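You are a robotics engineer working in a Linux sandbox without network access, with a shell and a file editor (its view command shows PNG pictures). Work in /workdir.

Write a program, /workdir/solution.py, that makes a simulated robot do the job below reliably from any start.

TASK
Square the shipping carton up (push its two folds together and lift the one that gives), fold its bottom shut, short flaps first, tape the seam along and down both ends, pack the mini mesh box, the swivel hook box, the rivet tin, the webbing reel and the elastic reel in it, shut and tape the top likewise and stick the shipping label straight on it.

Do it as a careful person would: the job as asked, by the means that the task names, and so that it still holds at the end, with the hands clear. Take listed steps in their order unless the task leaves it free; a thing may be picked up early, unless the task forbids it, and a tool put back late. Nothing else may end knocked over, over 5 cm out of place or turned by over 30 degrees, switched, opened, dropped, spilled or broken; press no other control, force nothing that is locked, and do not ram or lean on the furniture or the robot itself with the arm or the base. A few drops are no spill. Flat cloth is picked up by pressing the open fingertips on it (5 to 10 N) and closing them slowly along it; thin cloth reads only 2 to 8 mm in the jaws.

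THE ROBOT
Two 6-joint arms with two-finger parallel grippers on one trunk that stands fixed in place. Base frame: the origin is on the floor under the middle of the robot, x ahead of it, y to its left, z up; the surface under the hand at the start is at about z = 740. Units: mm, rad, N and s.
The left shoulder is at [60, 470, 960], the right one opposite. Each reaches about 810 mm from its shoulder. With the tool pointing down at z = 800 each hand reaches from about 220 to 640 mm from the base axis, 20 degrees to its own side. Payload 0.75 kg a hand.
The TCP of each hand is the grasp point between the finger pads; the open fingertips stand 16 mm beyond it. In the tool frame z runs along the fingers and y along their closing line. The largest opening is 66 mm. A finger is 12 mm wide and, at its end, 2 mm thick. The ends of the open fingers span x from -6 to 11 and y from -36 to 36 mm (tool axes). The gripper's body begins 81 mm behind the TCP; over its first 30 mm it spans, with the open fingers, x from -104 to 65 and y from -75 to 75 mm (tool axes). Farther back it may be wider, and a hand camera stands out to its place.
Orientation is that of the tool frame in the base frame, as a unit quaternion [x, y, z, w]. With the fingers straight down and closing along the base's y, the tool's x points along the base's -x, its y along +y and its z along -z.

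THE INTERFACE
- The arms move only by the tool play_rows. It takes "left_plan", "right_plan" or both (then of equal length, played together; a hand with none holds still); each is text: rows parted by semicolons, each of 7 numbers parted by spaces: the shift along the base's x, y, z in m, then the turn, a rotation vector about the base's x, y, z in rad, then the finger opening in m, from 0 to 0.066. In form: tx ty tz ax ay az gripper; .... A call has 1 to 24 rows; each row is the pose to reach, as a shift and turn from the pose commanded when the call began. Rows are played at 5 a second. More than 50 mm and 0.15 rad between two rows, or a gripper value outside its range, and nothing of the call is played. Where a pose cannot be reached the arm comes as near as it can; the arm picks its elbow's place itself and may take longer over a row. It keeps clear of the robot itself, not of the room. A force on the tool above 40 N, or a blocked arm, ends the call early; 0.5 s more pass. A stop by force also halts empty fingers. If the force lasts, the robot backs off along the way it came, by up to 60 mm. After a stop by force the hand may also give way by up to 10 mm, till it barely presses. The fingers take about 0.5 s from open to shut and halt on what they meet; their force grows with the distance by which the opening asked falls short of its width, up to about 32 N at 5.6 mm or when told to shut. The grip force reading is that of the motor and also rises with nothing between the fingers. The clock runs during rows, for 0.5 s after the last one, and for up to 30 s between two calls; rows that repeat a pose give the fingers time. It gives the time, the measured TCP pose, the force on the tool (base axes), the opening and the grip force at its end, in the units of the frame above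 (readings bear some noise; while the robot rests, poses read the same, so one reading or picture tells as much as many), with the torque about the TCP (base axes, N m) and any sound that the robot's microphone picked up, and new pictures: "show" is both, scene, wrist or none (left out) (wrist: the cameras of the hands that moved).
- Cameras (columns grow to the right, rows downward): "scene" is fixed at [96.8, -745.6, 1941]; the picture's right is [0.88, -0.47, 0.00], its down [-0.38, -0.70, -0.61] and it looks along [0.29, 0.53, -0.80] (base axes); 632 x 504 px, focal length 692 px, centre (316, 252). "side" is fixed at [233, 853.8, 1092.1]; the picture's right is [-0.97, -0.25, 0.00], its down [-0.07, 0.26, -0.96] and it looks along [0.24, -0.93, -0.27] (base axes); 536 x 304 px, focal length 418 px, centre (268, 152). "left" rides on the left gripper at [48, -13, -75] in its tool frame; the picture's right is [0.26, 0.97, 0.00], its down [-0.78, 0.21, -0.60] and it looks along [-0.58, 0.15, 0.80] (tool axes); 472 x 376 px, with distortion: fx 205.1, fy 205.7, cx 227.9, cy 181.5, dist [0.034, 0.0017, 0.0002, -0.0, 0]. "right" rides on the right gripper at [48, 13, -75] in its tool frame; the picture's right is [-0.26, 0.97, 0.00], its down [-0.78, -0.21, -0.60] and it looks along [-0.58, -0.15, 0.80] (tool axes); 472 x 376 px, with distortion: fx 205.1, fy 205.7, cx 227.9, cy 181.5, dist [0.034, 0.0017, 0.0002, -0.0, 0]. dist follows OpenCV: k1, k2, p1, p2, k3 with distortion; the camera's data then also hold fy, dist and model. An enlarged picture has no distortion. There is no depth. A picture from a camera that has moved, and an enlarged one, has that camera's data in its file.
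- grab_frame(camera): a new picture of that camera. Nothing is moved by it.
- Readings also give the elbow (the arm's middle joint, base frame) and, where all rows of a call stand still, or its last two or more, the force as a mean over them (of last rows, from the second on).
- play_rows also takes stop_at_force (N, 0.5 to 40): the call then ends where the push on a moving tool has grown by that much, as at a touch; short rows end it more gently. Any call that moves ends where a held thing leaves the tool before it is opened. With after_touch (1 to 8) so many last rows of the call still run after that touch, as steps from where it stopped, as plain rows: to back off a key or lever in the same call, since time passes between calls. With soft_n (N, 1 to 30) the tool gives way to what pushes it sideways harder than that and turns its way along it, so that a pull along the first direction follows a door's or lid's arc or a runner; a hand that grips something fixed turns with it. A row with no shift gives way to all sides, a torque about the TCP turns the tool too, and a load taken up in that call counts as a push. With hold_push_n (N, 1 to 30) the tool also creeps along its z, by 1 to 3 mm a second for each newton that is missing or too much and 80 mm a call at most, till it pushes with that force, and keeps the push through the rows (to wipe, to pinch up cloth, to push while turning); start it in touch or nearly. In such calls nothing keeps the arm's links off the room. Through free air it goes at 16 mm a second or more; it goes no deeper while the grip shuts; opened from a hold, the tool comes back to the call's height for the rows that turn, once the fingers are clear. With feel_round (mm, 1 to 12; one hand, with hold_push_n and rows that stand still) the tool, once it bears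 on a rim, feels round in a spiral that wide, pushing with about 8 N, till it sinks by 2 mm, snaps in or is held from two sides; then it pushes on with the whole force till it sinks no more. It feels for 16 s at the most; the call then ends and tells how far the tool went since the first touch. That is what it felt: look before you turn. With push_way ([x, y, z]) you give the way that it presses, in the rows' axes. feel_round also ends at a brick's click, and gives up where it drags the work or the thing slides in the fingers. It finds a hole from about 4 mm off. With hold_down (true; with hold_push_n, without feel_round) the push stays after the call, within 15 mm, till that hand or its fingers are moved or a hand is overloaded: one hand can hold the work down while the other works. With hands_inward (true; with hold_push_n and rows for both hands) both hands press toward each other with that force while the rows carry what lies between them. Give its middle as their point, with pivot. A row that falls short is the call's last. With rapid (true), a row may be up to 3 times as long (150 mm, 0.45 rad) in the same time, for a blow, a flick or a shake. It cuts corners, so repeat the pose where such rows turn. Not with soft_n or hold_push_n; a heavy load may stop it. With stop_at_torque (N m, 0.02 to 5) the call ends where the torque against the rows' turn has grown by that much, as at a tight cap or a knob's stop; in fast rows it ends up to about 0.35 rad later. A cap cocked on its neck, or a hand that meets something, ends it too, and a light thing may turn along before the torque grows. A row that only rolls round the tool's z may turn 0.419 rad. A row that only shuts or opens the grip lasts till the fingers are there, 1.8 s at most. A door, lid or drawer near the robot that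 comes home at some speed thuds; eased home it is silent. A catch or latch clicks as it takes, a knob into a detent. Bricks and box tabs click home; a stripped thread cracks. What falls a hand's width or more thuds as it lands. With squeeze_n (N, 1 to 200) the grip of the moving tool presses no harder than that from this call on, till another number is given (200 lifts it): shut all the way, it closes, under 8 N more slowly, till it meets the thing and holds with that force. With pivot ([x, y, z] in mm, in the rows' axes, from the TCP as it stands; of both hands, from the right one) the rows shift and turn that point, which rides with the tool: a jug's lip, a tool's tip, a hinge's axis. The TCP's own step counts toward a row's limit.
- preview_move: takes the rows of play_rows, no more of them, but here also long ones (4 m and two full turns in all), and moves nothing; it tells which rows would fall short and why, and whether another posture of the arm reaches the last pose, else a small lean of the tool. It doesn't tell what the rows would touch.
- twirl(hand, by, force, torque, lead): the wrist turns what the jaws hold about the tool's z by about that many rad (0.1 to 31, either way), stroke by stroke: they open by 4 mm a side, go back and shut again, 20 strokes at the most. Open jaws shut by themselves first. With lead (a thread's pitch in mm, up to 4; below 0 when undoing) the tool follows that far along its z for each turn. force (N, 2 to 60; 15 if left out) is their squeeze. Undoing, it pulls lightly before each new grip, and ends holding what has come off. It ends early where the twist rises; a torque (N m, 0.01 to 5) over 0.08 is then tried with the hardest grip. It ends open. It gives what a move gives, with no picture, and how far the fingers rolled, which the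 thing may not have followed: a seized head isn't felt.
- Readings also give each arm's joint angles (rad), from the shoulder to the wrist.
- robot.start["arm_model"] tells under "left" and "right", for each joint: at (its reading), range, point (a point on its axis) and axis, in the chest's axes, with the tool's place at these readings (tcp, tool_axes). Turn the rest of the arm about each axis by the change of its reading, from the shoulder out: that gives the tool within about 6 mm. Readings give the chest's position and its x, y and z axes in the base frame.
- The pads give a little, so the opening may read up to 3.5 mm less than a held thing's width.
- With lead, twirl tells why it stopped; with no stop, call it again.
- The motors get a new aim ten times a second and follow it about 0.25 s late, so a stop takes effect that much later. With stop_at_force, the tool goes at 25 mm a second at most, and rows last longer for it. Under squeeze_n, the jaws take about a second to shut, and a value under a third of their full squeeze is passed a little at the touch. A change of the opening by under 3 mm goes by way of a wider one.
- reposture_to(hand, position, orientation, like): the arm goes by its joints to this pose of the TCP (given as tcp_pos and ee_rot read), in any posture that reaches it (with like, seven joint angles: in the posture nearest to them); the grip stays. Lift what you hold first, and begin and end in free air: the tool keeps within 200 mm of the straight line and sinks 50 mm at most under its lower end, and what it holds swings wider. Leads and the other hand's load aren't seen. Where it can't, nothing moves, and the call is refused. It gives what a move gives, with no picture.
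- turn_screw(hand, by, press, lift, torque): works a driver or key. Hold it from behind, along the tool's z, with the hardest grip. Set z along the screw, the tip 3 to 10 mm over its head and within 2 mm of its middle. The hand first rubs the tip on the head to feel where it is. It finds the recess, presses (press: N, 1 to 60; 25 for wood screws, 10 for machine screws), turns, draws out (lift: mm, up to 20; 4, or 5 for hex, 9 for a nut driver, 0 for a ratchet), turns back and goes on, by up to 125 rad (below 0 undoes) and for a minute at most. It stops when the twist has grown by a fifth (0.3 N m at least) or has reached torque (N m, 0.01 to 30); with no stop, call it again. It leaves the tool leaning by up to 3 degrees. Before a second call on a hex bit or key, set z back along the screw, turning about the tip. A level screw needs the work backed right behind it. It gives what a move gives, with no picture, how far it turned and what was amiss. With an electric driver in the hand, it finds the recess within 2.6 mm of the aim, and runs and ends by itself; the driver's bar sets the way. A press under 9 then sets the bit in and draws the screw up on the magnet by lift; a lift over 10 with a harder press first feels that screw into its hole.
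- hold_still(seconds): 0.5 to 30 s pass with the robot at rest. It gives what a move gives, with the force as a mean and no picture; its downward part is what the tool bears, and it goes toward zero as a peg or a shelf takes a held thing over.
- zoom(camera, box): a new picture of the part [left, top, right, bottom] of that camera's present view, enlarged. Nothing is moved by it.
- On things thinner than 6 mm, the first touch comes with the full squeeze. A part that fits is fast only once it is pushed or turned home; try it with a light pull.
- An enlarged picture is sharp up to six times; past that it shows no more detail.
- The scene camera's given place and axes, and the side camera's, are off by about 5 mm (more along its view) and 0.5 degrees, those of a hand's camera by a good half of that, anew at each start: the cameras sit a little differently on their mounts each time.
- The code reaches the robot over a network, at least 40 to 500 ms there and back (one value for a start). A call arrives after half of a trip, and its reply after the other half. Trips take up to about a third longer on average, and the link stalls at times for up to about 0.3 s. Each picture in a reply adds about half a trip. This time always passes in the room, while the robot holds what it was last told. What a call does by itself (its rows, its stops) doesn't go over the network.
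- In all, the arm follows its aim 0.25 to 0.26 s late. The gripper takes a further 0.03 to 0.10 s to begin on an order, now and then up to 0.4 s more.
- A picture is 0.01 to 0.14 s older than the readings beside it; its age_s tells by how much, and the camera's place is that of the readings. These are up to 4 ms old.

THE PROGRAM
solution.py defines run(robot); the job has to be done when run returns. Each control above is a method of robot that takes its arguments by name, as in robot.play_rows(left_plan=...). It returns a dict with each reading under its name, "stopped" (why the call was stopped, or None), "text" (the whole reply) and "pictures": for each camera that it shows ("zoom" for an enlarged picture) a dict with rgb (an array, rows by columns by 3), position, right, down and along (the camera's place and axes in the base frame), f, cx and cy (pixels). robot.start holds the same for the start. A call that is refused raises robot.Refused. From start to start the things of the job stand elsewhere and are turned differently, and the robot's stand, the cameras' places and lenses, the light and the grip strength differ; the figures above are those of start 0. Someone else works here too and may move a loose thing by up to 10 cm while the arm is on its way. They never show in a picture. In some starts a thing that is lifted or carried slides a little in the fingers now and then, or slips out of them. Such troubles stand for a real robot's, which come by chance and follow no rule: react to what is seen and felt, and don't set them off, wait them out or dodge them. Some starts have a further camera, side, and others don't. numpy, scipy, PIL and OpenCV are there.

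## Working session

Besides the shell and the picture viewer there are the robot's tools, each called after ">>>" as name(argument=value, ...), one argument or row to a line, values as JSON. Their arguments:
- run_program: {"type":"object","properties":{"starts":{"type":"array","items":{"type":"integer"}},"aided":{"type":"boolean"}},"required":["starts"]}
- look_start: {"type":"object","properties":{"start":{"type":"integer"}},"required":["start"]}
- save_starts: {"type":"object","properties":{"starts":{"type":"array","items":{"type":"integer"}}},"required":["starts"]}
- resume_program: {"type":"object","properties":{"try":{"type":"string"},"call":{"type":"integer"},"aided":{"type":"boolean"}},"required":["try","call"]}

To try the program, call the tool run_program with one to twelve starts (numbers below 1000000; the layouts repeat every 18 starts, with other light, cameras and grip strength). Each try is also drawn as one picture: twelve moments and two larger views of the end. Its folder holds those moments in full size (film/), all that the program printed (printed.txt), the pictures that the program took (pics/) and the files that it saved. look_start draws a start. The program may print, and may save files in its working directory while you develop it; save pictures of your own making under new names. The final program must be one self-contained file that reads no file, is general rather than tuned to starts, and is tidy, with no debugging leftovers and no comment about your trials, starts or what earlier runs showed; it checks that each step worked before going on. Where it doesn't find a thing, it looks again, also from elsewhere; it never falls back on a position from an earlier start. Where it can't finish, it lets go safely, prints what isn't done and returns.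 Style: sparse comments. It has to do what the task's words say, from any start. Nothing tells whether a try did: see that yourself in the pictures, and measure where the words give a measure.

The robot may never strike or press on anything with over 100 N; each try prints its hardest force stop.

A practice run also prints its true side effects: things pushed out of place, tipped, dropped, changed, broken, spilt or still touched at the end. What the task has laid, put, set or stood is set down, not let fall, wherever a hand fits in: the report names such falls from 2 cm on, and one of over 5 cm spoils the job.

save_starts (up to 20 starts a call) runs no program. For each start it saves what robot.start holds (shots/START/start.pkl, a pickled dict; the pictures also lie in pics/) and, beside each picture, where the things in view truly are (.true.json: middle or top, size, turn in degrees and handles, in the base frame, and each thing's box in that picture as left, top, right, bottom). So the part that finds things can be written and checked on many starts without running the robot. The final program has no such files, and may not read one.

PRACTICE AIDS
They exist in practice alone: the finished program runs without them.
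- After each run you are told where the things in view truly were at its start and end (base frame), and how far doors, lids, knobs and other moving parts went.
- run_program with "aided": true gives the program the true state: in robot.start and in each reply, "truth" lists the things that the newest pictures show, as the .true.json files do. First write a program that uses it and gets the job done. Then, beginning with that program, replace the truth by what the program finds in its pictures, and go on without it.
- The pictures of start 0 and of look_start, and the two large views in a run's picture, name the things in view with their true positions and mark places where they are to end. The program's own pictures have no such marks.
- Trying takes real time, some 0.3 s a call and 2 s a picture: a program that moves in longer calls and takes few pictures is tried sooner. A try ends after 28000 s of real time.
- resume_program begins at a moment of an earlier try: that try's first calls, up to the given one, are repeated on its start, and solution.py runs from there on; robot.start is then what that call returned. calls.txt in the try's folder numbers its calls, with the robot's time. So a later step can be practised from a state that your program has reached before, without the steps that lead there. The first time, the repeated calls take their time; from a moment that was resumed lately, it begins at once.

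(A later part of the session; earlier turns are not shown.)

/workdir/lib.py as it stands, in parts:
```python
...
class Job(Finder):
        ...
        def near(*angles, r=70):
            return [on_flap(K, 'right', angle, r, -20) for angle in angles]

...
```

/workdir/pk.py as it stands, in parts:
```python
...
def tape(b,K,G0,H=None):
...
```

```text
start 123: the program ran to its end; ended at 693 s after 363 calls; force stops 0; side effects: picking tray was pushed out of place; picture: runs/100_start123/film.png
truly, at the start (base frame, mm): shipping carton middle [453.0, 130.0, 742.0], turned -98.0 degrees; mini mesh box middle [563.0, 517.0, 762.0], turned 0.0 degrees; shipping carton inside top [409.0, 136.0, 828.0], turned -98.0 degrees; swivel hook box middle [518.0, 432.0, 757.0], turned 0.0 degrees; rivet tin middle [620.0, 432.0, 756.0], turned 0.0 degrees; webbing reel middle [513.0, 345.0, 759.0], turned 0.0 degrees; elastic reel middle [613.0, 345.0, 765.0], turned 0.0 degrees; shipping label middle [696.0, -312.0, 815.0], turned -97.0 degrees; shipping carton back bottom flap middle [338.0, -26.0, 752.0], turned to 0.0 degrees (shut 90.0, open 0.0); shipping carton right bottom flap middle [337.0, -61.0, 745.0], turned to -0.0 degrees (shut 90.0, open 0.0); shipping carton back wall middle [431.0, -38.0, 752.0], turned to 178.0 degrees (shut 90.0, open 0.0); shipping carton right wall middle [426.0, -73.0, 745.0], turned to 2.0 degrees (shut 90.0, open 0.0); shipping carton front bottom flap middle [360.0, 143.0, 742.0], turned to 0.0 degrees (shut 90.0, open 0.0); shipping carton left bottom flap middle [369.0, 177.0, 749.0], turned to 0.0 degrees (shut 90.0, open 0.0); shipping carton back top flap middle [524.0, -51.0, 752.0], turned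 to 0.0 degrees (shut 90.0, open 0.0); shipping carton left wall middle [458.0, 165.0, 749.0], turned to 2.0 degrees (shut 90.0, open 0.0)
truly, at the end (base frame, mm): shipping carton middle [305.0, -92.0, 876.0], turned -31.0 degrees; mini mesh box middle [537.0, 578.0, 762.0], turned -1.0 degrees; shipping carton inside top [350.0, -18.0, 921.0], turned -31.0 degrees; swivel hook box middle [490.0, 494.0, 757.0], turned -1.0 degrees; rivet tin middle [592.0, 492.0, 756.0], turned -1.0 degrees; webbing reel middle [483.0, 407.0, 759.0], turned -1.0 degrees; elastic reel middle [583.0, 405.0, 765.0], turned -1.0 degrees; shipping label middle [696.0, -312.0, 815.0], turned -97.0 degrees; shipping carton front bottom flap middle [323.0, -62.0, 953.0], turned to 53.4 degrees (shut 90.0, open 0.0); shipping carton right bottom flap middle [421.0, -59.0, 924.0], turned to 88.9 degrees (shut 90.0, open 0.0); shipping carton right wall middle [457.0, -83.0, 876.0], turned to 87.7 degrees (shut 90.0, open 0.0); shipping carton back wall middle [401.0, 53.0, 876.0], turned to 92.3 degrees (shut 90.0, open 0.0); shipping carton back bottom flap middle [383.0, 24.0, 953.0], turned to 53.3 degrees (shut 90.0, open 0.0); shipping carton front top flap middle [305.0, -91.0, 783.0], turned to 0.9 degrees (shut 90.0, open 0.0); shipping carton left bottom flap middle [285.0, 20.0, 924.0], turned to 88.9 degrees (shut 90.0, open 0.0); shipping carton left wall middle [249.0, 44.0, 876.0], turned to 87.7 degrees (shut 90.0, open 0.0)
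truly, parts that move: shipping carton back bottom flap turns from 90 (shut) to 0 (open) degrees: 0 at the start, -1.5 to 90.1 on the way, 53.3 at the end; shipping carton right bottom flap turns from 90 (shut) to 0 (open) degrees: -0 at the start, -0 to 142.9 on the way, 88.9 at the end; shipping carton back wall turns from 90 (shut) to 0 (open) degrees: 178 at the start, 45 to 178 on the way, 92.3 at the end; shipping carton right wall turns from 90 (shut) to 0 (open) degrees: 2 at the start, 2 to 135 on the way, 87.7 at the end; shipping carton front bottom flap turns from 90 (shut) to 0 (open) degrees: 0 at the start, -1.4 to 90.3 on the way, 53.4 at the end; shipping carton left bottom flap turns from 90 (shut) to 0 (open) degrees: 0 at the start, 0 to 146.4 on the way, 88.9 at the end; shipping carton back top flap turns from 90 (shut) to 0 (open) degrees: 0 at the start, -1.5 to 1.7 on the way, 0.6 at the end; shipping carton left wall turns from 90 (shut) to 0 (open) degrees: 2 at the start, 2 to 135 on the way, 87.7 at the end
Going on, though the right hand cannot reach [ 664. -148.  905.].

start 124: the program ran to its end; ended at 1177 s after 540 calls; force stops 0; side effects: picking tray was pushed out of place; picture: runs/100_start124/film.png
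truly, at the start (base frame, mm): shipping carton middle [477.0, -42.0, 742.0], turned -83.0 degrees; mini mesh box middle [524.0, 330.0, 762.0], turned -2.0 degrees; shipping carton inside top [433.0, -47.0, 828.0], turned -83.0 degrees; swivel hook box middle [476.0, 246.0, 757.0], turned -2.0 degrees; rivet tin middle [578.0, 243.0, 756.0], turned -2.0 degrees; webbing reel middle [468.0, 160.0, 759.0], turned -2.0 degrees; elastic reel middle [568.0, 156.0, 765.0], turned -2.0 degrees; shipping label middle [709.0, -440.0, 815.0], turned -115.0 degrees; picking tray middle [521.0, 240.0, 746.0], turned -2.0 degrees; shipping carton back bottom flap middle [405.0, -222.0, 752.0], turned to 0.0 degrees (shut 90.0, open 0.0); shipping carton front bottom flap middle [384.0, -53.0, 742.0], turned to 0.0 degrees (shut 90.0, open 0.0); shipping carton left bottom flap middle [384.0, -18.0, 749.0], turned to 0.0 degrees (shut 90.0, open 0.0); shipping carton right bottom flap middle [413.0, -256.0, 745.0], turned to -0.0 degrees (shut 90.0, open 0.0); shipping carton left wall middle [473.0, -7.0, 749.0], turned to 2.0 degrees (shut 90.0, open 0.0); shipping carton back wall middle [498.0, -211.0, 752.0], turned to 178.0 degrees (shut 90.0, open 0.0); shipping carton right wall middle [502.0, -246.0, 745.0], turned to 2.0 degrees (shut 90.0, open 0.0)
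truly, at the end (base frame, mm): shipping carton middle [295.0, -92.0, 876.0], turned -32.0 degrees; mini mesh box middle [515.0, 465.0, 762.0], turned -2.0 degrees; shipping carton inside top [341.0, -18.0, 921.0], turned -32.0 degrees; swivel hook box middle [467.0, 381.0, 757.0], turned -2.0 degrees; rivet tin middle [569.0, 378.0, 756.0], turned -2.0 degrees; webbing reel middle [459.0, 295.0, 759.0], turned -2.0 degrees; elastic reel middle [558.0, 291.0, 765.0], turned -2.0 degrees; shipping label middle [709.0, -440.0, 815.0], turned -115.0 degrees; shipping carton front bottom flap middle [314.0, -63.0, 953.0], turned to 53.4 degrees (shut 90.0, open 0.0); shipping carton right bottom flap middle [411.0, -60.0, 924.0], turned to 89.0 degrees (shut 90.0, open 0.0); shipping carton right wall middle [447.0, -84.0, 876.0], turned to 87.7 degrees (shut 90.0, open 0.0); blue tape gun middle [526.0, -455.0, 789.0], turned -48.0 degrees; picking tray middle [511.0, 375.0, 746.0], turned -2.0 degrees; shipping carton back wall middle [392.0, 52.0, 876.0], turned to 92.3 degrees (shut 90.0, open 0.0); shipping carton back bottom flap middle [374.0, 22.0, 953.0], turned to 53.4 degrees (shut 90.0, open 0.0); shipping carton front top flap middle [296.0, -92.0, 783.0], turned to 0.8 degrees (shut 90.0, open 0.0)
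truly, parts that move: shipping carton back bottom flap turns from 90 (shut) to 0 (open) degrees: 0 at the start, -0.7 to 90.3 on the way, 53.4 at the end; shipping carton front bottom flap turns from 90 (shut) to 0 (open) degrees: 0 at the start, -0.1 to 90.3 on the way, 53.4 at the end; shipping carton left bottom flap turns from 90 (shut) to 0 (open) degrees: 0 at the start, 0 to 145.9 on the way, 89.2 at the end; shipping carton right bottom flap turns from 90 (shut) to 0 (open) degrees: -0 at the start, -0 to 143 on the way, 89 at the end; shipping carton left wall turns from 90 (shut) to 0 (open) degrees: 2 at the start, 2 to 135 on the way, 87.7 at the end; shipping carton back wall turns from 90 (shut) to 0 (open) degrees: 178 at the start, 45 to 178 on the way, 92.3 at the end; shipping carton right wall turns from 90 (shut) to 0 (open) degrees: 2 at the start, 2 to 135 on the way, 87.7 at the end; shipping carton left top flap turns from 90 (shut) to 0 (open) degrees: 0 at the start, 0 to 0 on the way, 0 at the end
Going on, though the tape gun is not back in its place.

start 125: the program ran to its end; ended at 584 s after 335 calls; force stops 0; side effects: picking tray was pushed out of place; picture: runs/100_start125/film.png
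truly, at the start (base frame, mm): shipping carton middle [396.0, 5.0, 742.0], turned -87.0 degrees; mini mesh box middle [341.0, 398.0, 762.0], turned 13.0 degrees; shipping carton inside top [351.0, 2.0, 828.0], turned -87.0 degrees; swivel hook box middle [316.0, 305.0, 757.0], turned 13.0 degrees; rivet tin middle [415.0, 328.0, 756.0], turned 13.0 degrees; webbing reel middle [331.0, 219.0, 759.0], turned 13.0 degrees; elastic reel middle [428.0, 241.0, 765.0], turned 13.0 degrees; shipping label middle [649.0, -408.0, 815.0], turned -82.0 degrees; shipping carton left bottom flap middle [304.0, 35.0, 749.0], turned to 0.0 degrees (shut 90.0, open 0.0); shipping carton front bottom flap middle [302.0, 0.0, 742.0], turned to 0.0 degrees (shut 90.0, open 0.0); shipping carton left wall middle [394.0, 40.0, 749.0], turned to 2.0 degrees (shut 90.0, open 0.0); picking tray middle [361.0, 310.0, 746.0], turned 13.0 degrees; shipping carton back bottom flap middle [311.0, -170.0, 752.0], turned to 0.0 degrees (shut 90.0, open 0.0); shipping carton back wall middle [405.0, -165.0, 752.0], turned to 178.0 degrees (shut 90.0, open 0.0); shipping carton left top flap middle [484.0, 45.0, 749.0], turned to 0.0 degrees (shut 90.0, open 0.0); shipping carton front top flap middle [490.0, 10.0, 742.0], turned to 0.0 degrees (shut 90.0, open 0.0)
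truly, at the end (base frame, mm): shipping carton middle [291.0, -95.0, 876.0], turned -32.0 degrees; mini mesh box middle [325.0, 462.0, 762.0], turned 10.0 degrees; shipping carton inside top [337.0, -21.0, 921.0], turned -32.0 degrees; swivel hook box middle [311.0, 397.0, 757.0], turned 13.0 degrees; rivet tin middle [410.0, 419.0, 756.0], turned 13.0 degrees; webbing reel middle [325.0, 311.0, 759.0], turned 13.0 degrees; elastic reel middle [422.0, 333.0, 765.0], turned 13.0 degrees; shipping label middle [649.0, -408.0, 815.0], turned -82.0 degrees; picking tray middle [355.0, 402.0, 746.0], turned 13.0 degrees; shipping carton front bottom flap middle [310.0, -65.0, 953.0], turned to 53.4 degrees (shut 90.0, open 0.0); shipping carton right bottom flap middle [408.0, -62.0, 924.0], turned to 89.0 degrees (shut 90.0, open 0.0); shipping carton right wall middle [444.0, -86.0, 876.0], turned to 87.7 degrees (shut 90.0, open 0.0); shipping carton back wall middle [388.0, 50.0, 876.0], turned to 92.3 degrees (shut 90.0, open 0.0); shipping carton back bottom flap middle [370.0, 20.0, 953.0], turned to 53.2 degrees (shut 90.0, open 0.0); shipping carton front top flap middle [292.0, -94.0, 783.0], turned to 1.3 degrees (shut 90.0, open 0.0); shipping carton left bottom flap middle [272.0, 17.0, 924.0], turned to 89.4 degrees (shut 90.0, open 0.0)
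truly, parts that move: shipping carton left bottom flap turns from 90 (shut) to 0 (open) degrees: 0 at the start, 0 to 146.3 on the way, 89.4 at the end; shipping carton front bottom flap turns from 90 (shut) to 0 (open) degrees: 0 at the start, -0.8 to 90.3 on the way, 53.4 at the end; shipping carton left wall turns from 90 (shut) to 0 (open) degrees: 2 at the start, 2 to 135 on the way, 87.7 at the end; shipping carton back bottom flap turns from 90 (shut) to 0 (open) degrees: 0 at the start, -1.5 to 90 on the way, 53.2 at the end; shipping carton back wall turns from 90 (shut) to 0 (open) degrees: 178 at the start, 45 to 178 on the way, 92.3 at the end; shipping carton left top flap turns from 90 (shut) to 0 (open) degrees: 0 at the start, 0 to 0 on the way, -0 at the end; shipping carton front top flap turns from 90 (shut) to 0 (open) degrees: 0 at the start, -0.1 to 2.9 on the way, 1.3 at the end; shipping carton back top flap turns from 90 (shut) to 0 (open) degrees: 0 at the start, -1.2 to 1.6 on the way, 0.5 at the end
Going on, though the right hand cannot reach [ 689. -134.  905.].

start 126: the program ran to its end; ended at 1292 s after 762 calls; force stops 0; side effects: none; picture: runs/100_start126/film.png
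truly, at the start (base frame, mm): shipping carton middle [445.0, -60.0, 742.0], turned -84.0 degrees; mini mesh box middle [599.0, 241.0, 762.0], turned -106.0 degrees; shipping carton inside top [400.0, -65.0, 828.0], turned -84.0 degrees; swivel hook box middle [529.0, 308.0, 757.0], turned -106.0 degrees; rivet tin middle [502.0, 210.0, 756.0], turned -106.0 degrees; webbing reel middle [447.0, 336.0, 759.0], turned -106.0 degrees; elastic reel middle [420.0, 240.0, 765.0], turned -106.0 degrees; shipping label middle [636.0, -415.0, 815.0], turned -95.0 degrees; shipping carton left bottom flap middle [351.0, -35.0, 749.0], turned to 0.0 degrees (shut 90.0, open 0.0); shipping carton left wall middle [441.0, -25.0, 749.0], turned to 2.0 degrees (shut 90.0, open 0.0); shipping carton front bottom flap middle [351.0, -70.0, 742.0], turned to 0.0 degrees (shut 90.0, open 0.0); picking tray middle [512.0, 266.0, 746.0], turned -106.0 degrees; shipping carton left top flap middle [530.0, -16.0, 749.0], turned to 0.0 degrees (shut 90.0, open 0.0); shipping carton back bottom flap middle [370.0, -239.0, 752.0], turned to 0.0 degrees (shut 90.0, open 0.0); shipping carton front top flap middle [538.0, -50.0, 742.0], turned to 0.0 degrees (shut 90.0, open 0.0); shipping carton right bottom flap middle [378.0, -274.0, 745.0], turned to -0.0 degrees (shut 90.0, open 0.0)
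truly, at the end (base frame, mm): shipping carton middle [308.0, -69.0, 792.0], turned 146.0 degrees; mini mesh box middle [354.0, 4.0, 761.0], turned 56.0 degrees; shipping carton inside top [356.0, 3.0, 748.0], turned 146.0 degrees; swivel hook box middle [279.0, 39.0, 760.0], turned 60.0 degrees; rivet tin middle [418.0, -51.0, 759.0], turned 145.0 degrees; webbing reel middle [337.0, -22.0, 794.0], turned 121.0 degrees; elastic reel middle [374.0, 30.0, 800.0], turned 145.0 degrees; shipping label middle [329.0, -31.0, 845.0], turned 55.0 degrees; blue tape gun middle [417.0, -454.0, 769.0], turned -13.0 degrees; picking tray middle [518.0, 269.0, 746.0], turned -106.0 degrees; shipping carton right top flap middle [290.0, 48.0, 839.0], turned to 89.9 degrees (shut 90.0, open 0.0); shipping carton back top flap middle [379.0, 40.0, 843.0], turned to 90.1 degrees (shut 90.0, open 0.0); shipping carton front top flap middle [332.0, -33.0, 843.0], turned to 90.2 degrees (shut 90.0, open 0.0); shipping carton back wall middle [403.0, 76.0, 792.0], turned to 90.8 degrees (shut 90.0, open 0.0); shipping carton left top flap middle [420.0, -41.0, 839.0], turned to 89.9 degrees (shut 90.0, open 0.0); shipping carton right wall middle [254.0, 72.0, 792.0], turned to 89.2 degrees (shut 90.0, open 0.0)
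truly, parts that move: shipping carton left bottom flap turns from 90 (shut) to 0 (open) degrees: 0 at the start, 0 to 146.2 on the way, 89.7 at the end; shipping carton left wall turns from 90 (shut) to 0 (open) degrees: 2 at the start, 2 to 135 on the way, 89.2 at the end; shipping carton front bottom flap turns from 90 (shut) to 0 (open) degrees: 0 at the start, -1.4 to 90.3 on the way, 90 at the end; shipping carton left top flap turns from 90 (shut) to 0 (open) degrees: 0 at the start, 0 to 141.3 on the way, 89.9 at the end; shipping carton back bottom flap turns from 90 (shut) to 0 (open) degrees: 0 at the start, -1.4 to 90.3 on the way, 90 at the end; shipping carton front top flap turns from 90 (shut) to 0 (open) degrees: 0 at the start, -76.8 to 90.3 on the way, 90.2 at the end; shipping carton right bottom flap turns from 90 (shut) to 0 (open) degrees: -0 at the start, -0 to 141.8 on the way, 89.7 at the end; shipping carton right wall turns from 90 (shut) to 0 (open) degrees: 2 at the start, 2 to 135 on the way, 89.2 at the end

start 127: the program ran to its end; ended at 1166 s after 672 calls; force stops 4, the hardest at 42 N; side effects: picking tray was pushed out of place; picture: runs/100_start127/film.png
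truly, at the start (base frame, mm): shipping carton middle [426.0, 79.0, 742.0], turned -89.0 degrees; mini mesh box middle [742.0, 366.0, 762.0], turned -78.0 degrees; shipping carton inside top [382.0, 78.0, 828.0], turned -89.0 degrees; swivel hook box middle [650.0, 392.0, 757.0], turned -78.0 degrees; rivet tin middle [671.0, 292.0, 756.0], turned -78.0 degrees; webbing reel middle [564.0, 378.0, 759.0], turned -78.0 degrees; elastic reel middle [585.0, 281.0, 765.0], turned -78.0 degrees; shipping label middle [690.0, -325.0, 815.0], turned -92.0 degrees; shipping carton back bottom flap middle [336.0, -93.0, 752.0], turned to 0.0 degrees (shut 90.0, open 0.0); shipping carton back wall middle [430.0, -91.0, 752.0], turned to 178.0 degrees (shut 90.0, open 0.0); shipping carton right bottom flap middle [341.0, -128.0, 745.0], turned to -0.0 degrees (shut 90.0, open 0.0); shipping carton right wall middle [431.0, -126.0, 745.0], turned to 2.0 degrees (shut 90.0, open 0.0); shipping carton front bottom flap middle [333.0, 77.0, 742.0], turned to 0.0 degrees (shut 90.0, open 0.0); shipping carton left bottom flap middle [336.0, 112.0, 749.0], turned to 0.0 degrees (shut 90.0, open 0.0); shipping carton left wall middle [426.0, 114.0, 749.0], turned to 2.0 degrees (shut 90.0, open 0.0); shipping carton back top flap middle [524.0, -89.0, 752.0], turned to 0.0 degrees (shut 90.0, open 0.0)
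truly, at the end (base frame, mm): shipping carton middle [288.0, -56.0, 792.0], turned 158.0 degrees; mini mesh box middle [322.0, 22.0, 762.0], turned -112.0 degrees; shipping carton inside top [320.0, 24.0, 748.0], turned 158.0 degrees; swivel hook box middle [235.0, 42.0, 760.0], turned -108.0 degrees; rivet tin middle [389.0, -8.0, 759.0], turned -179.0 degrees; webbing reel middle [306.0, 1.0, 795.0], turned 180.0 degrees; elastic reel middle [260.0, 110.0, 773.0], turned 158.0 degrees; shipping label middle [690.0, -325.0, 815.0], turned -92.0 degrees; blue tape gun middle [440.0, -309.0, 769.0], turned 9.0 degrees; shipping carton back top flap middle [351.0, 101.0, 886.0], turned to 4.7 degrees (shut 90.0, open 0.0); shipping carton front top flap middle [289.0, -54.0, 886.0], turned to 4.2 degrees (shut 90.0, open 0.0); picking tray middle [488.0, 426.0, 746.0], turned -78.0 degrees; shipping carton back wall middle [353.0, 105.0, 793.0], turned to 89.7 degrees (shut 90.0, open 0.0); shipping carton right top flap middle [246.0, 53.0, 847.0], turned to 80.2 degrees (shut 90.0, open 0.0); shipping carton left top flap middle [394.0, -5.0, 843.0], turned to 85.4 degrees (shut 90.0, open 0.0); shipping carton right wall middle [207.0, 69.0, 792.0], turned to 90.3 degrees (shut 90.0, open 0.0)
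truly, parts that move: shipping carton back bottom flap turns from 90 (shut) to 0 (open) degrees: 0 at the start, -1.5 to 90.3 on the way, 89.9 at the end; shipping carton back wall turns from 90 (shut) to 0 (open) degrees: 178 at the start, 45 to 178 on the way, 89.7 at the end; shipping carton right bottom flap turns from 90 (shut) to 0 (open) degrees: -0 at the start, -0 to 140.9 on the way, 89.7 at the end; shipping carton right wall turns from 90 (shut) to 0 (open) degrees: 2 at the start, 2 to 135 on the way, 90.3 at the end; shipping carton front bottom flap turns from 90 (shut) to 0 (open) degrees: 0 at the start, -1.6 to 90.3 on the way, 89.9 at the end; shipping carton left bottom flap turns from 90 (shut) to 0 (open) degrees: 0 at the start, 0 to 145.8 on the way, 89.7 at the end; shipping carton left wall turns from 90 (shut) to 0 (open) degrees: 2 at the start, 2 to 135 on the way, 90.3 at the end; shipping carton back top flap turns from 90 (shut) to 0 (open) degrees: 0 at the start, -75.8 to 28 on the way, 4.7 at the end

start 128: the program ran to its end; ended at 1666 s after 895 calls; force stops 0; side effects: picking tray was pushed out of place; picture: runs/100_start128/film.png
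truly, at the start (base frame, mm): mini mesh box middle [652.0, 328.0, 762.0], turned -90.0 degrees; shipping carton inside top [392.0, 30.0, 828.0], turned -89.0 degrees; swivel hook box middle [567.0, 372.0, 757.0], turned -90.0 degrees; rivet tin middle [567.0, 270.0, 756.0], turned -90.0 degrees; webbing reel middle [480.0, 377.0, 759.0], turned -90.0 degrees; elastic reel middle [480.0, 277.0, 765.0], turned -90.0 degrees; shipping label middle [646.0, -401.0, 815.0], turned -83.0 degrees; shipping carton back bottom flap middle [345.0, -141.0, 752.0], turned to 0.0 degrees (shut 90.0, open 0.0); shipping carton right bottom flap middle [350.0, -176.0, 745.0], turned to -0.0 degrees (shut 90.0, open 0.0); shipping carton left bottom flap middle [346.0, 65.0, 749.0], turned to 0.0 degrees (shut 90.0, open 0.0); shipping carton front bottom flap middle [342.0, 29.0, 742.0], turned to 0.0 degrees (shut 90.0, open 0.0); shipping carton back wall middle [439.0, -139.0, 752.0], turned to 178.0 degrees (shut 90.0, open 0.0); shipping carton left wall middle [436.0, 66.0, 749.0], turned to 2.0 degrees (shut 90.0, open 0.0); shipping carton right wall middle [440.0, -174.0, 745.0], turned to 2.0 degrees (shut 90.0, open 0.0); shipping carton back top flap middle [533.0, -137.0, 752.0], turned to 0.0 degrees (shut 90.0, open 0.0); shipping carton left top flap middle [526.0, 68.0, 749.0], turned to 0.0 degrees (shut 90.0, open 0.0)
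truly, at the end (base frame, mm): shipping carton middle [300.0, -67.0, 792.0], turned 143.0 degrees; mini mesh box middle [352.0, -3.0, 761.0], turned -128.0 degrees; shipping carton inside top [353.0, 2.0, 748.0], turned 143.0 degrees; swivel hook box middle [277.0, 41.0, 760.0], turned -125.0 degrees; rivet tin middle [414.0, -56.0, 759.0], turned 166.0 degrees; webbing reel middle [335.0, -21.0, 794.0], turned 165.0 degrees; elastic reel middle [371.0, 24.0, 800.0], turned 164.0 degrees; shipping label middle [646.0, -401.0, 815.0], turned -83.0 degrees; picking tray middle [485.0, 357.0, 746.0], turned -89.0 degrees; blue tape gun middle [348.0, -498.0, 769.0], turned -64.0 degrees; shipping carton front top flap middle [321.0, -39.0, 869.0], turned to 53.3 degrees (shut 90.0, open 0.0); shipping carton back top flap middle [385.0, 44.0, 869.0], turned to 53.3 degrees (shut 90.0, open 0.0); shipping carton right top flap middle [290.0, 50.0, 841.0], turned to 87.6 degrees (shut 90.0, open 0.0); shipping carton left top flap middle [416.0, -45.0, 841.0], turned to 87.5 degrees (shut 90.0, open 0.0); shipping carton back wall middle [406.0, 71.0, 792.0], turned to 90.1 degrees (shut 90.0, open 0.0); shipping carton right wall middle [256.0, 76.0, 792.0], turned to 89.9 degrees (shut 90.0, open 0.0)
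truly, parts that move: shipping carton back bottom flap turns from 90 (shut) to 0 (open) degrees: 0 at the start, -1.5 to 90.3 on the way, 90 at the end; shipping carton right bottom flap turns from 90 (shut) to 0 (open) degrees: -0 at the start, -0 to 142.6 on the way, 89.7 at the end; shipping carton left bottom flap turns from 90 (shut) to 0 (open) degrees: 0 at the start, 0 to 146 on the way, 89.7 at the end; shipping carton front bottom flap turns from 90 (shut) to 0 (open) degrees: 0 at the start, -1.4 to 90.3 on the way, 90 at the end; shipping carton back wall turns from 90 (shut) to 0 (open) degrees: 178 at the start, 45 to 178 on the way, 90.1 at the end; shipping carton left wall turns from 90 (shut) to 0 (open) degrees: 2 at the start, 2 to 135 on the way, 89.9 at the end; shipping carton right wall turns from 90 (shut) to 0 (open) degrees: 2 at the start, 2 to 135 on the way, 89.9 at the end; shipping carton back top flap turns from 90 (shut) to 0 (open) degrees: 0 at the start, -76.2 to 90.1 on the way, 53.3 at the end
Going on, though the tape gun is not back in its place.

start 129: the program ran to its end; ended at 1757 s after 1001 calls; force stops 0; side effects: none; picture: runs/100_start129/film.png
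truly, at the start (base frame, mm): mini mesh box middle [550.0, 313.0, 762.0], turned 96.0 degrees; shipping carton inside top [445.0, 18.0, 828.0], turned -120.0 degrees; swivel hook box middle [639.0, 277.0, 757.0], turned 96.0 degrees; rivet tin middle [629.0, 379.0, 756.0], turned 96.0 degrees; webbing reel middle [726.0, 281.0, 759.0], turned 96.0 degrees; elastic reel middle [716.0, 381.0, 765.0], turned 96.0 degrees; shipping label middle [697.0, -386.0, 815.0], turned -78.0 degrees; shipping carton back bottom flap middle [319.0, -105.0, 752.0], turned to 0.0 degrees (shut 90.0, open 0.0); navy mesh sample middle [359.0, 655.0, 757.0]; shipping carton right bottom flap middle [305.0, -138.0, 745.0], turned to -0.0 degrees (shut 90.0, open 0.0); shipping carton back wall middle [400.0, -152.0, 752.0], turned to 178.0 degrees (shut 90.0, open 0.0); shipping carton right wall middle [383.0, -182.0, 745.0], turned to 2.0 degrees (shut 90.0, open 0.0); shipping carton front bottom flap middle [402.0, 42.0, 742.0], turned to 0.0 degrees (shut 90.0, open 0.0); shipping carton left bottom flap middle [423.0, 71.0, 749.0], turned to 0.0 degrees (shut 90.0, open 0.0); shipping carton back top flap middle [482.0, -198.0, 752.0], turned to 0.0 degrees (shut 90.0, open 0.0); shipping carton right top flap middle [461.0, -227.0, 745.0], turned to -0.0 degrees (shut 90.0, open 0.0)
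truly, at the end (base frame, mm): shipping carton middle [298.0, -64.0, 792.0], turned 146.0 degrees; mini mesh box middle [348.0, 7.0, 761.0], turned 55.0 degrees; shipping carton inside top [347.0, 8.0, 748.0], turned 146.0 degrees; swivel hook box middle [272.0, 40.0, 760.0], turned 59.0 degrees; rivet tin middle [411.0, -49.0, 759.0], turned -34.0 degrees; webbing reel middle [330.0, -17.0, 794.0], turned -14.0 degrees; elastic reel middle [364.0, 29.0, 800.0], turned -36.0 degrees; shipping label middle [319.0, -27.0, 845.0], turned 56.0 degrees; blue tape gun middle [438.0, -416.0, 769.0], turned -6.0 degrees; shipping carton back top flap middle [370.0, 45.0, 843.0], turned to 90.1 degrees (shut 90.0, open 0.0); shipping carton right top flap middle [282.0, 53.0, 839.0], turned to 89.9 degrees (shut 90.0, open 0.0); shipping carton back wall middle [395.0, 81.0, 792.0], turned to 90.7 degrees (shut 90.0, open 0.0); shipping carton left top flap middle [411.0, -36.0, 839.0], turned to 89.9 degrees (shut 90.0, open 0.0); shipping carton front top flap middle [323.0, -28.0, 843.0], turned to 90.2 degrees (shut 90.0, open 0.0); shipping carton left wall middle [447.0, -60.0, 792.0], turned to 89.3 degrees (shut 90.0, open 0.0); picking tray middle [643.0, 329.0, 746.0], turned 96.0 degrees
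truly, parts that move: shipping carton back bottom flap turns from 90 (shut) to 0 (open) degrees: 0 at the start, -1.4 to 90.3 on the way, 90 at the end; shipping carton right bottom flap turns from 90 (shut) to 0 (open) degrees: -0 at the start, -0 to 143.1 on the way, 89.7 at the end; shipping carton back wall turns from 90 (shut) to 0 (open) degrees: 178 at the start, 45 to 178 on the way, 90.7 at the end; shipping carton right wall turns from 90 (shut) to 0 (open) degrees: 2 at the start, 2 to 135 on the way, 89.3 at the end; shipping carton front bottom flap turns from 90 (shut) to 0 (open) degrees: 0 at the start, -1.4 to 90.3 on the way, 90 at the end; shipping carton left bottom flap turns from 90 (shut) to 0 (open) degrees: 0 at the start, 0 to 146.5 on the way, 89.7 at the end; shipping carton back top flap turns from 90 (shut) to 0 (open) degrees: 0 at the start, -77.4 to 90.3 on the way, 90.1 at the end; shipping carton right top flap turns from 90 (shut) to 0 (open) degrees: -0 at the start, -0 to 139.3 on the way, 89.9 at the end

start 130: the program ran to its end; ended at 2007 s after 1056 calls; force stops 2, the hardest at 48 N; side effects: picking tray was pushed out of place; picture: runs/100_start130/film.png
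truly, at the start (base frame, mm): shipping carton middle [401.0, -1.0, 742.0], turned -95.0 degrees; mini mesh box middle [512.0, 333.0, 762.0], turned 74.0 degrees; shipping carton inside top [356.0, 3.0, 828.0], turned -95.0 degrees; swivel hook box middle [582.0, 267.0, 757.0], turned 74.0 degrees; rivet tin middle [610.0, 365.0, 756.0], turned 74.0 degrees; webbing reel middle [664.0, 239.0, 759.0], turned 74.0 degrees; elastic reel middle [691.0, 335.0, 765.0], turned 74.0 degrees; shipping label middle [657.0, -380.0, 815.0], turned -90.0 degrees; shipping carton back bottom flap middle [291.0, -161.0, 752.0], turned to 0.0 degrees (shut 90.0, open 0.0); shipping carton back wall middle [385.0, -170.0, 752.0], turned to 178.0 degrees (shut 90.0, open 0.0); shipping carton front bottom flap middle [307.0, 8.0, 742.0], turned to 0.0 degrees (shut 90.0, open 0.0); shipping carton left bottom flap middle [314.0, 43.0, 749.0], turned to 0.0 degrees (shut 90.0, open 0.0); shipping carton left wall middle [404.0, 34.0, 749.0], turned to 2.0 degrees (shut 90.0, open 0.0); shipping carton back top flap middle [478.0, -179.0, 752.0], turned to 0.0 degrees (shut 90.0, open 0.0); shipping carton front top flap middle [494.0, -10.0, 742.0], turned to 0.0 degrees (shut 90.0, open 0.0); shipping carton left top flap middle [493.0, 26.0, 749.0], turned to 0.0 degrees (shut 90.0, open 0.0)
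truly, at the end (base frame, mm): shipping carton middle [307.0, -74.0, 792.0], turned 144.0 degrees; mini mesh box middle [358.0, -2.0, 761.0], turned -127.0 degrees; shipping carton inside top [358.0, -4.0, 748.0], turned 144.0 degrees; swivel hook box middle [282.0, 33.0, 760.0], turned 58.0 degrees; rivet tin middle [420.0, -63.0, 759.0], turned -59.0 degrees; webbing reel middle [339.0, -27.0, 794.0], turned -36.0 degrees; elastic reel middle [376.0, 21.0, 800.0], turned -36.0 degrees; shipping label middle [657.0, -380.0, 815.0], turned -90.0 degrees; picking tray middle [492.0, 392.0, 747.0], turned 74.0 degrees; shipping carton front top flap middle [327.0, -46.0, 869.0], turned to 53.4 degrees (shut 90.0, open 0.0); shipping carton back top flap middle [387.0, 40.0, 869.0], turned to 52.9 degrees (shut 90.0, open 0.0); shipping carton left top flap middle [420.0, -50.0, 841.0], turned to 88.0 degrees (shut 90.0, open 0.0); shipping carton right top flap middle [294.0, 44.0, 841.0], turned to 88.0 degrees (shut 90.0, open 0.0); shipping carton back wall middle [408.0, 68.0, 792.0], turned to 90.8 degrees (shut 90.0, open 0.0); shipping carton right wall middle [259.0, 69.0, 792.0], turned to 89.2 degrees (shut 90.0, open 0.0); shipping carton left wall middle [456.0, -75.0, 792.0], turned to 89.2 degrees (shut 90.0, open 0.0)
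truly, parts that move: shipping carton back bottom flap turns from 90 (shut) to 0 (open) degrees: 0 at the start, -1.4 to 90.3 on the way, 90 at the end; shipping carton back wall turns from 90 (shut) to 0 (open) degrees: 178 at the start, 45 to 178 on the way, 90.8 at the end; shipping carton front bottom flap turns from 90 (shut) to 0 (open) degrees: 0 at the start, -1.1 to 90.3 on the way, 90 at the end; shipping carton left bottom flap turns from 90 (shut) to 0 (open) degrees: 0 at the start, 0 to 148.2 on the way, 89.7 at the end; shipping carton left wall turns from 90 (shut) to 0 (open) degrees: 2 at the start, 2 to 135 on the way, 89.2 at the end; shipping carton back top flap turns from 90 (shut) to 0 (open) degrees: 0 at the start, -72.7 to 89.6 on the way, 52.9 at the end; shipping carton front top flap turns from 90 (shut) to 0 (open) degrees: 0 at the start, -76.7 to 90.3 on the way, 53.4 at the end; shipping carton left top flap turns from 90 (shut) to 0 (open) degrees: 0 at the start, 0 to 141.3 on the way, 88 at the end
Going on, though the tape gun is not back in its place.

start 131: the program ran to its end; ended at 1658 s after 939 calls; force stops 0; side effects: none; picture: runs/100_start131/film.png
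truly, at the start (base frame, mm): shipping carton middle [315.0, -4.0, 742.0], turned -85.0 degrees; mini mesh box middle [648.0, 250.0, 762.0], turned -86.0 degrees; shipping carton inside top [270.0, -8.0, 828.0], turned -85.0 degrees; swivel hook box middle [560.0, 290.0, 757.0], turned -86.0 degrees; rivet tin middle [567.0, 188.0, 756.0], turned -86.0 degrees; webbing reel middle [473.0, 289.0, 759.0], turned -86.0 degrees; elastic reel middle [479.0, 189.0, 765.0], turned -86.0 degrees; shipping label middle [706.0, -410.0, 815.0], turned -89.0 degrees; shipping carton back wall middle [329.0, -174.0, 752.0], turned to 178.0 degrees (shut 90.0, open 0.0); shipping carton back top flap middle [423.0, -166.0, 752.0], turned to 0.0 degrees (shut 90.0, open 0.0); shipping carton right wall middle [332.0, -209.0, 745.0], turned to 2.0 degrees (shut 90.0, open 0.0); shipping carton back bottom flap middle [236.0, -182.0, 752.0], turned to 0.0 degrees (shut 90.0, open 0.0); shipping carton right top flap middle [422.0, -201.0, 745.0], turned to -0.0 degrees (shut 90.0, open 0.0); shipping carton right bottom flap middle [242.0, -216.0, 745.0], turned to -0.0 degrees (shut 90.0, open 0.0); shipping carton left wall middle [312.0, 31.0, 749.0], turned to 2.0 degrees (shut 90.0, open 0.0); shipping carton front top flap middle [408.0, 3.0, 742.0], turned to 0.0 degrees (shut 90.0, open 0.0)
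truly, at the end (base frame, mm): shipping carton middle [303.0, -71.0, 792.0], turned 146.0 degrees; mini mesh box middle [352.0, -2.0, 761.0], turned -124.0 degrees; shipping carton inside top [352.0, 1.0, 748.0], turned 146.0 degrees; swivel hook box middle [273.0, 36.0, 760.0], turned -120.0 degrees; rivet tin middle [420.0, -57.0, 759.0], turned 168.0 degrees; webbing reel middle [333.0, -25.0, 794.0], turned 167.0 degrees; elastic reel middle [371.0, 25.0, 800.0], turned 168.0 degrees; shipping label middle [326.0, -32.0, 845.0], turned 56.0 degrees; blue tape gun middle [383.0, -563.0, 769.0], turned -32.0 degrees; shipping carton right top flap middle [286.0, 45.0, 839.0], turned to 89.9 degrees (shut 90.0, open 0.0); shipping carton back top flap middle [375.0, 38.0, 843.0], turned to 90.1 degrees (shut 90.0, open 0.0); shipping carton front top flap middle [327.0, -35.0, 843.0], turned to 90.2 degrees (shut 90.0, open 0.0); shipping carton back wall middle [399.0, 74.0, 792.0], turned to 90.5 degrees (shut 90.0, open 0.0); shipping carton left top flap middle [416.0, -43.0, 839.0], turned to 89.9 degrees (shut 90.0, open 0.0); picking tray middle [564.0, 250.0, 746.0], turned -86.0 degrees; shipping carton left wall middle [452.0, -66.0, 792.0], turned to 89.5 degrees (shut 90.0, open 0.0)
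truly, parts that move: shipping carton back wall turns from 90 (shut) to 0 (open) degrees: 178 at the start, 45 to 178 on the way, 90.5 at the end; shipping carton back top flap turns from 90 (shut) to 0 (open) degrees: 0 at the start, -76.3 to 90.3 on the way, 90.1 at the end; shipping carton right wall turns from 90 (shut) to 0 (open) degrees: 2 at the start, 2 to 135 on the way, 89.5 at the end; shipping carton back bottom flap turns from 90 (shut) to 0 (open) degrees: 0 at the start, -1.5 to 90.3 on the way, 90 at the end; shipping carton right top flap turns from 90 (shut) to 0 (open) degrees: -0 at the start, -0 to 139.3 on the way, 89.9 at the end; shipping carton right bottom flap turns from 90 (shut) to 0 (open) degrees: -0 at the start, -0 to 142.6 on the way, 89.7 at the end; shipping carton left wall turns from 90 (shut) to 0 (open) degrees: 2 at the start, 2 to 135 on the way, 89.5 at the end; shipping carton front top flap turns from 90 (shut) to 0 (open) degrees: 0 at the start, -74.2 to 90.3 on the way, 90.2 at the end
Going on, though the tape gun is not back in its place.
```

```bash
cd /workdir; cat > gl.sh <<'E'
#!/bin/bash
# compact gun-recovery story of runs
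cd /workdir; for d in "$@"; do echo "== $d"; grep -E "DROP|SPOIL|GUN (h|d|t)|likeliest|tape|STOP|Fail|MARK (7|13) " runs/$d/log.txt | sed -E 's/\. / /g; s/\.\]/]/g; s/\[ +/[/g; s/ +/ /g; s/likeliest //; s/GUN //; s/.*SLIP ([0-9]+)[.0-9]* ([a-z_]+).*/SLIP \1 \2/; s/tape near.*\[/tape[/; s/STOP ([0-9]+).*\(array\(([^)]*)\).*/STOP \1 \2/; s/ real.*//; s/lib.py", line//g' | awk '!/ (-?0\.[0-3][0-9]|0\.4[0-2]) \[/' | cut -c1-${W:-200} | tr '\n' ';' | cut -c1-${C:-1100}; echo; done
E
chmod +x gl.sh; ./gl.sh 100_start1{20,22,23,24,25,28,29,30,31}
```

```text
== 100_start120
DROP 417.9 take_gun:1815 [570 -363 753];SLIP 421 take_gun; hub up 0.81 [441 -291] -47; roll down 0.99 [461 -341] -66; topple; hub up 0.54 [355 -385] -81; hub up 1.01 [353 -382] -84; roll down 0.81 [525 -341] -83; topple; hub up 0.96 [406 -337] -111; hang True; hub up 1.04 [480 -312] -8; nose down 0.57 [407 -394] -54; nose down 0.59 [408 -391] -54; topple; hub up 0.85 [364 -464] -7; nose down 0.58 [414 -393] -54; nose down 0.59 [415 -390] -53; topple; tape: flaps open; hub up 1.07 [359 -455] -12; tape[1.0, 1.0, 1.0];MARK 7 t 1035.6; hub up 1.06 [358 -465] -16; tape[1.0, 1.0, 1.0];MARK 13 t 1618.5;

== 100_start122
DROP 556.5 take_gun:1818 [505 -190 872];SLIP 560 take_gun; plate up 0.47 [402 -203] 12; plate up 0.86 [406 -201] 11; hang True; hub up 0.93 [471 -283] 21; tape: flaps open; hub up 0.98 [475 -310] 6; tape[1.0, 1.0, 1.0];MARK 7 t 938.8; hub up 0.99 [476 -303] 9; tape[1.0, 1.0, 1.0];MARK 13 t 1687.7;

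== 100_start123
DROP 498.9 take_gun:1818 [544 -202 883];SLIP 502 take_gun; roll down 0.69 [608 -221] 165; roll down 0.46 [617 -224] 164; topple; hub up 1.04 [667 -151] 144; hang False; tape: flaps open; 1628, in seal /  1667, in fetch_gun /  1795, in take_gun /  1060, in approach /  1027, in seek / lib.Failed: the gun is not to be seen / ;

== 100_start124
DROP 550.8 stroke:1876 [517 -136 940];SLIP 555 stroke; hub up 1.05 [632 -187] 139; hang False; drag; hub up 1.07 [519 -219] 145; nose down 0.63 [556 -556] -45; nose down 0.56 [556 -556] -45; topple; roll down 1.07 [509 -526] -98; topple; hub up 0.74 [424 -513] -107; hub up 0.99 [423 -513] -108; roll up 0.75 [565 -473] -78; roll down 0.90 [567 -473] -78; topple; hub up 0.98 [451 -487] -106; plate up 0.98 [545 -564] -29; hang True; hub up 1.04 [540 -529] -14; tape: flaps open; 1628, in seal /  1667, in fetch_gun /  1795, in take_gun /  1060, in approach /  1027, in seek / lib.Failed: the gun is not to be seen / ;

== 100_start125
DROP 449.1 stroke:1876 [509 -116 904];SLIP 452 stroke; hub up 0.80 [687 -130] 87; hang False; tape: flaps open; 1628, in seal /  1667, in fetch_gun /  1795, in take_gun /  1054, in approach /  476, in swing / lib.Failed: the right hand cannot reach [596 -271 891] / ;

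== 100_start128
DROP 568.3 lay_gun:1922 [548 -182 935];SLIP 571 lay_gun; plate up 0.51 [517 -299] 170; plate up 0.43 [510 -295] 175; plate up 0.45 [517 -300] 168; plate up 0.52 [508 -298] 172; plate up 0.68 [520 -296] 176; plate up 0.45 [516 -295] 175; drag; plate up 0.88 [499 -303] -174; hang False; drag; plate up 0.90 [378 -340] -175; nose down 0.55 [433 -490] -25; nose down 0.62 [433 -486] -26; topple; hub up 0.98 [407 -577] 30; nose down 0.62 [447 -494] -40; nose down 0.61 [448 -491] -41; topple; roll down 1.05 [398 -460] -94; topple; hub up 0.52 [286 -445] -114; hub up 0.94 [284 -445] -114; roll down 0.64 [455 -439] -41; roll down 0.75 [459 -443] -42; topple; tape[1.0, 1.0, 1.0];MARK 7 t 1046.0; 1628, in seal /  1667, in fetch_gun /  1808, in take_gun / lib.Failed: the tape gun cannot be gripped / ;

== 100_start129
DROP 539.5 lay_gun:1922 [537 -371 894];SLIP 542 lay_gun; plate up 0.69 [546 -463] 163; plate up 0.81 [551 -464] 161; hang True; hub up 1.06 [481 -387] 5; tape[0.0, 1.0, 1.0]; hub up 1.06 [477 -406] -6; tape[1.0, 1.0, 1.0];MARK 7 t 823.0; hub up 1.06 [473 -406] -6; tape[0.33, 1.0, 1.0]; hub up 1.06 [478 -407] -6; tape[1.0, 1.0, 1.0];MARK 13 t 1632.3;

== 100_start130
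DROP 558.2 lay_gun:1922 [528 -452 832];SLIP 561 lay_gun; roll down 0.73 [541 -309] -109; roll down 0.93 [543 -310] -107; topple; hub up 0.52 [436 -263] -134; hub up 0.84 [435 -263] -135; hang False; drag; hub up 0.96 [387 -390] -132; nose down 0.58 [454 -479] -64; nose down 0.57 [455 -483] -62; topple; hub up 0.80 [365 -534] -24; hang True; hub up 0.75 [485 -477] -33; hub up 0.99 [484 -476] -34; nose down 0.57 [423 -478] -64; nose down 0.59 [424 -481] -64; topple; hub up 0.89 [366 -515] -25; nose down 0.58 [433 -502] -79; nose down 0.68 [433 -504] -77; topple; tape[1.0, 1.0, 1.0];MARK 7 t 999.6;STOP 1562 [416., -647., 808];STOP 1563 [418., -648., 808];SLIP 1632 lay_gun; hub up 0.97 [379 -628] 32; nose down 0.58 [478 -545] 59; nose down 0.62 [478 -547] 58; topple; roll down 0.97 [496 -658] 68; topple; hub up 0.79 [615 -733] 36; hub up 0.78 [615 -734] 37; hang False; drag; hub up 1.03 [594 -657] 31; nose down 0.60 [477 -528] 60; nose down 0.62 [475 -529] 60; topple; roll down 0.67 [534 -506] 90; nose down 0.65 [527 -558] 71; topple; roll down 0.63 [578 -535] 106; nose down 0.57 [581 -5

== 100_start131
DROP 500.7 lay_gun:1922 [615 -486 782];SLIP 503 lay_gun; hub up 0.75 [494 -440] -35; hub up 0.96 [495 -441] -34; hub up 0.81 [460 -489] -61; roll down 0.85 [587 -482] -101; topple; hub up 0.60 [483 -461] -118; hub up 0.96 [483 -461] -119; nose down 0.59 [498 -512] -55; nose down 0.63 [501 -513] -54; topple; roll down 1.06 [448 -479] -96; topple; hub up 0.45 [328 -463] -116; hub up 0.99 [327 -462] -116; hang True; hub up 0.45 [522 -479] -49; hub up 0.94 [521 -478] -50; nose down 0.68 [518 -499] -81; nose down 0.70 [519 -503] -83; topple; tape[1.0, 1.0, 1.0];MARK 7 t 922.8; hub up 0.90 [421 -571] -29; tape[1.0, 1.0, 1.0];MARK 13 t 1538.6;
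```

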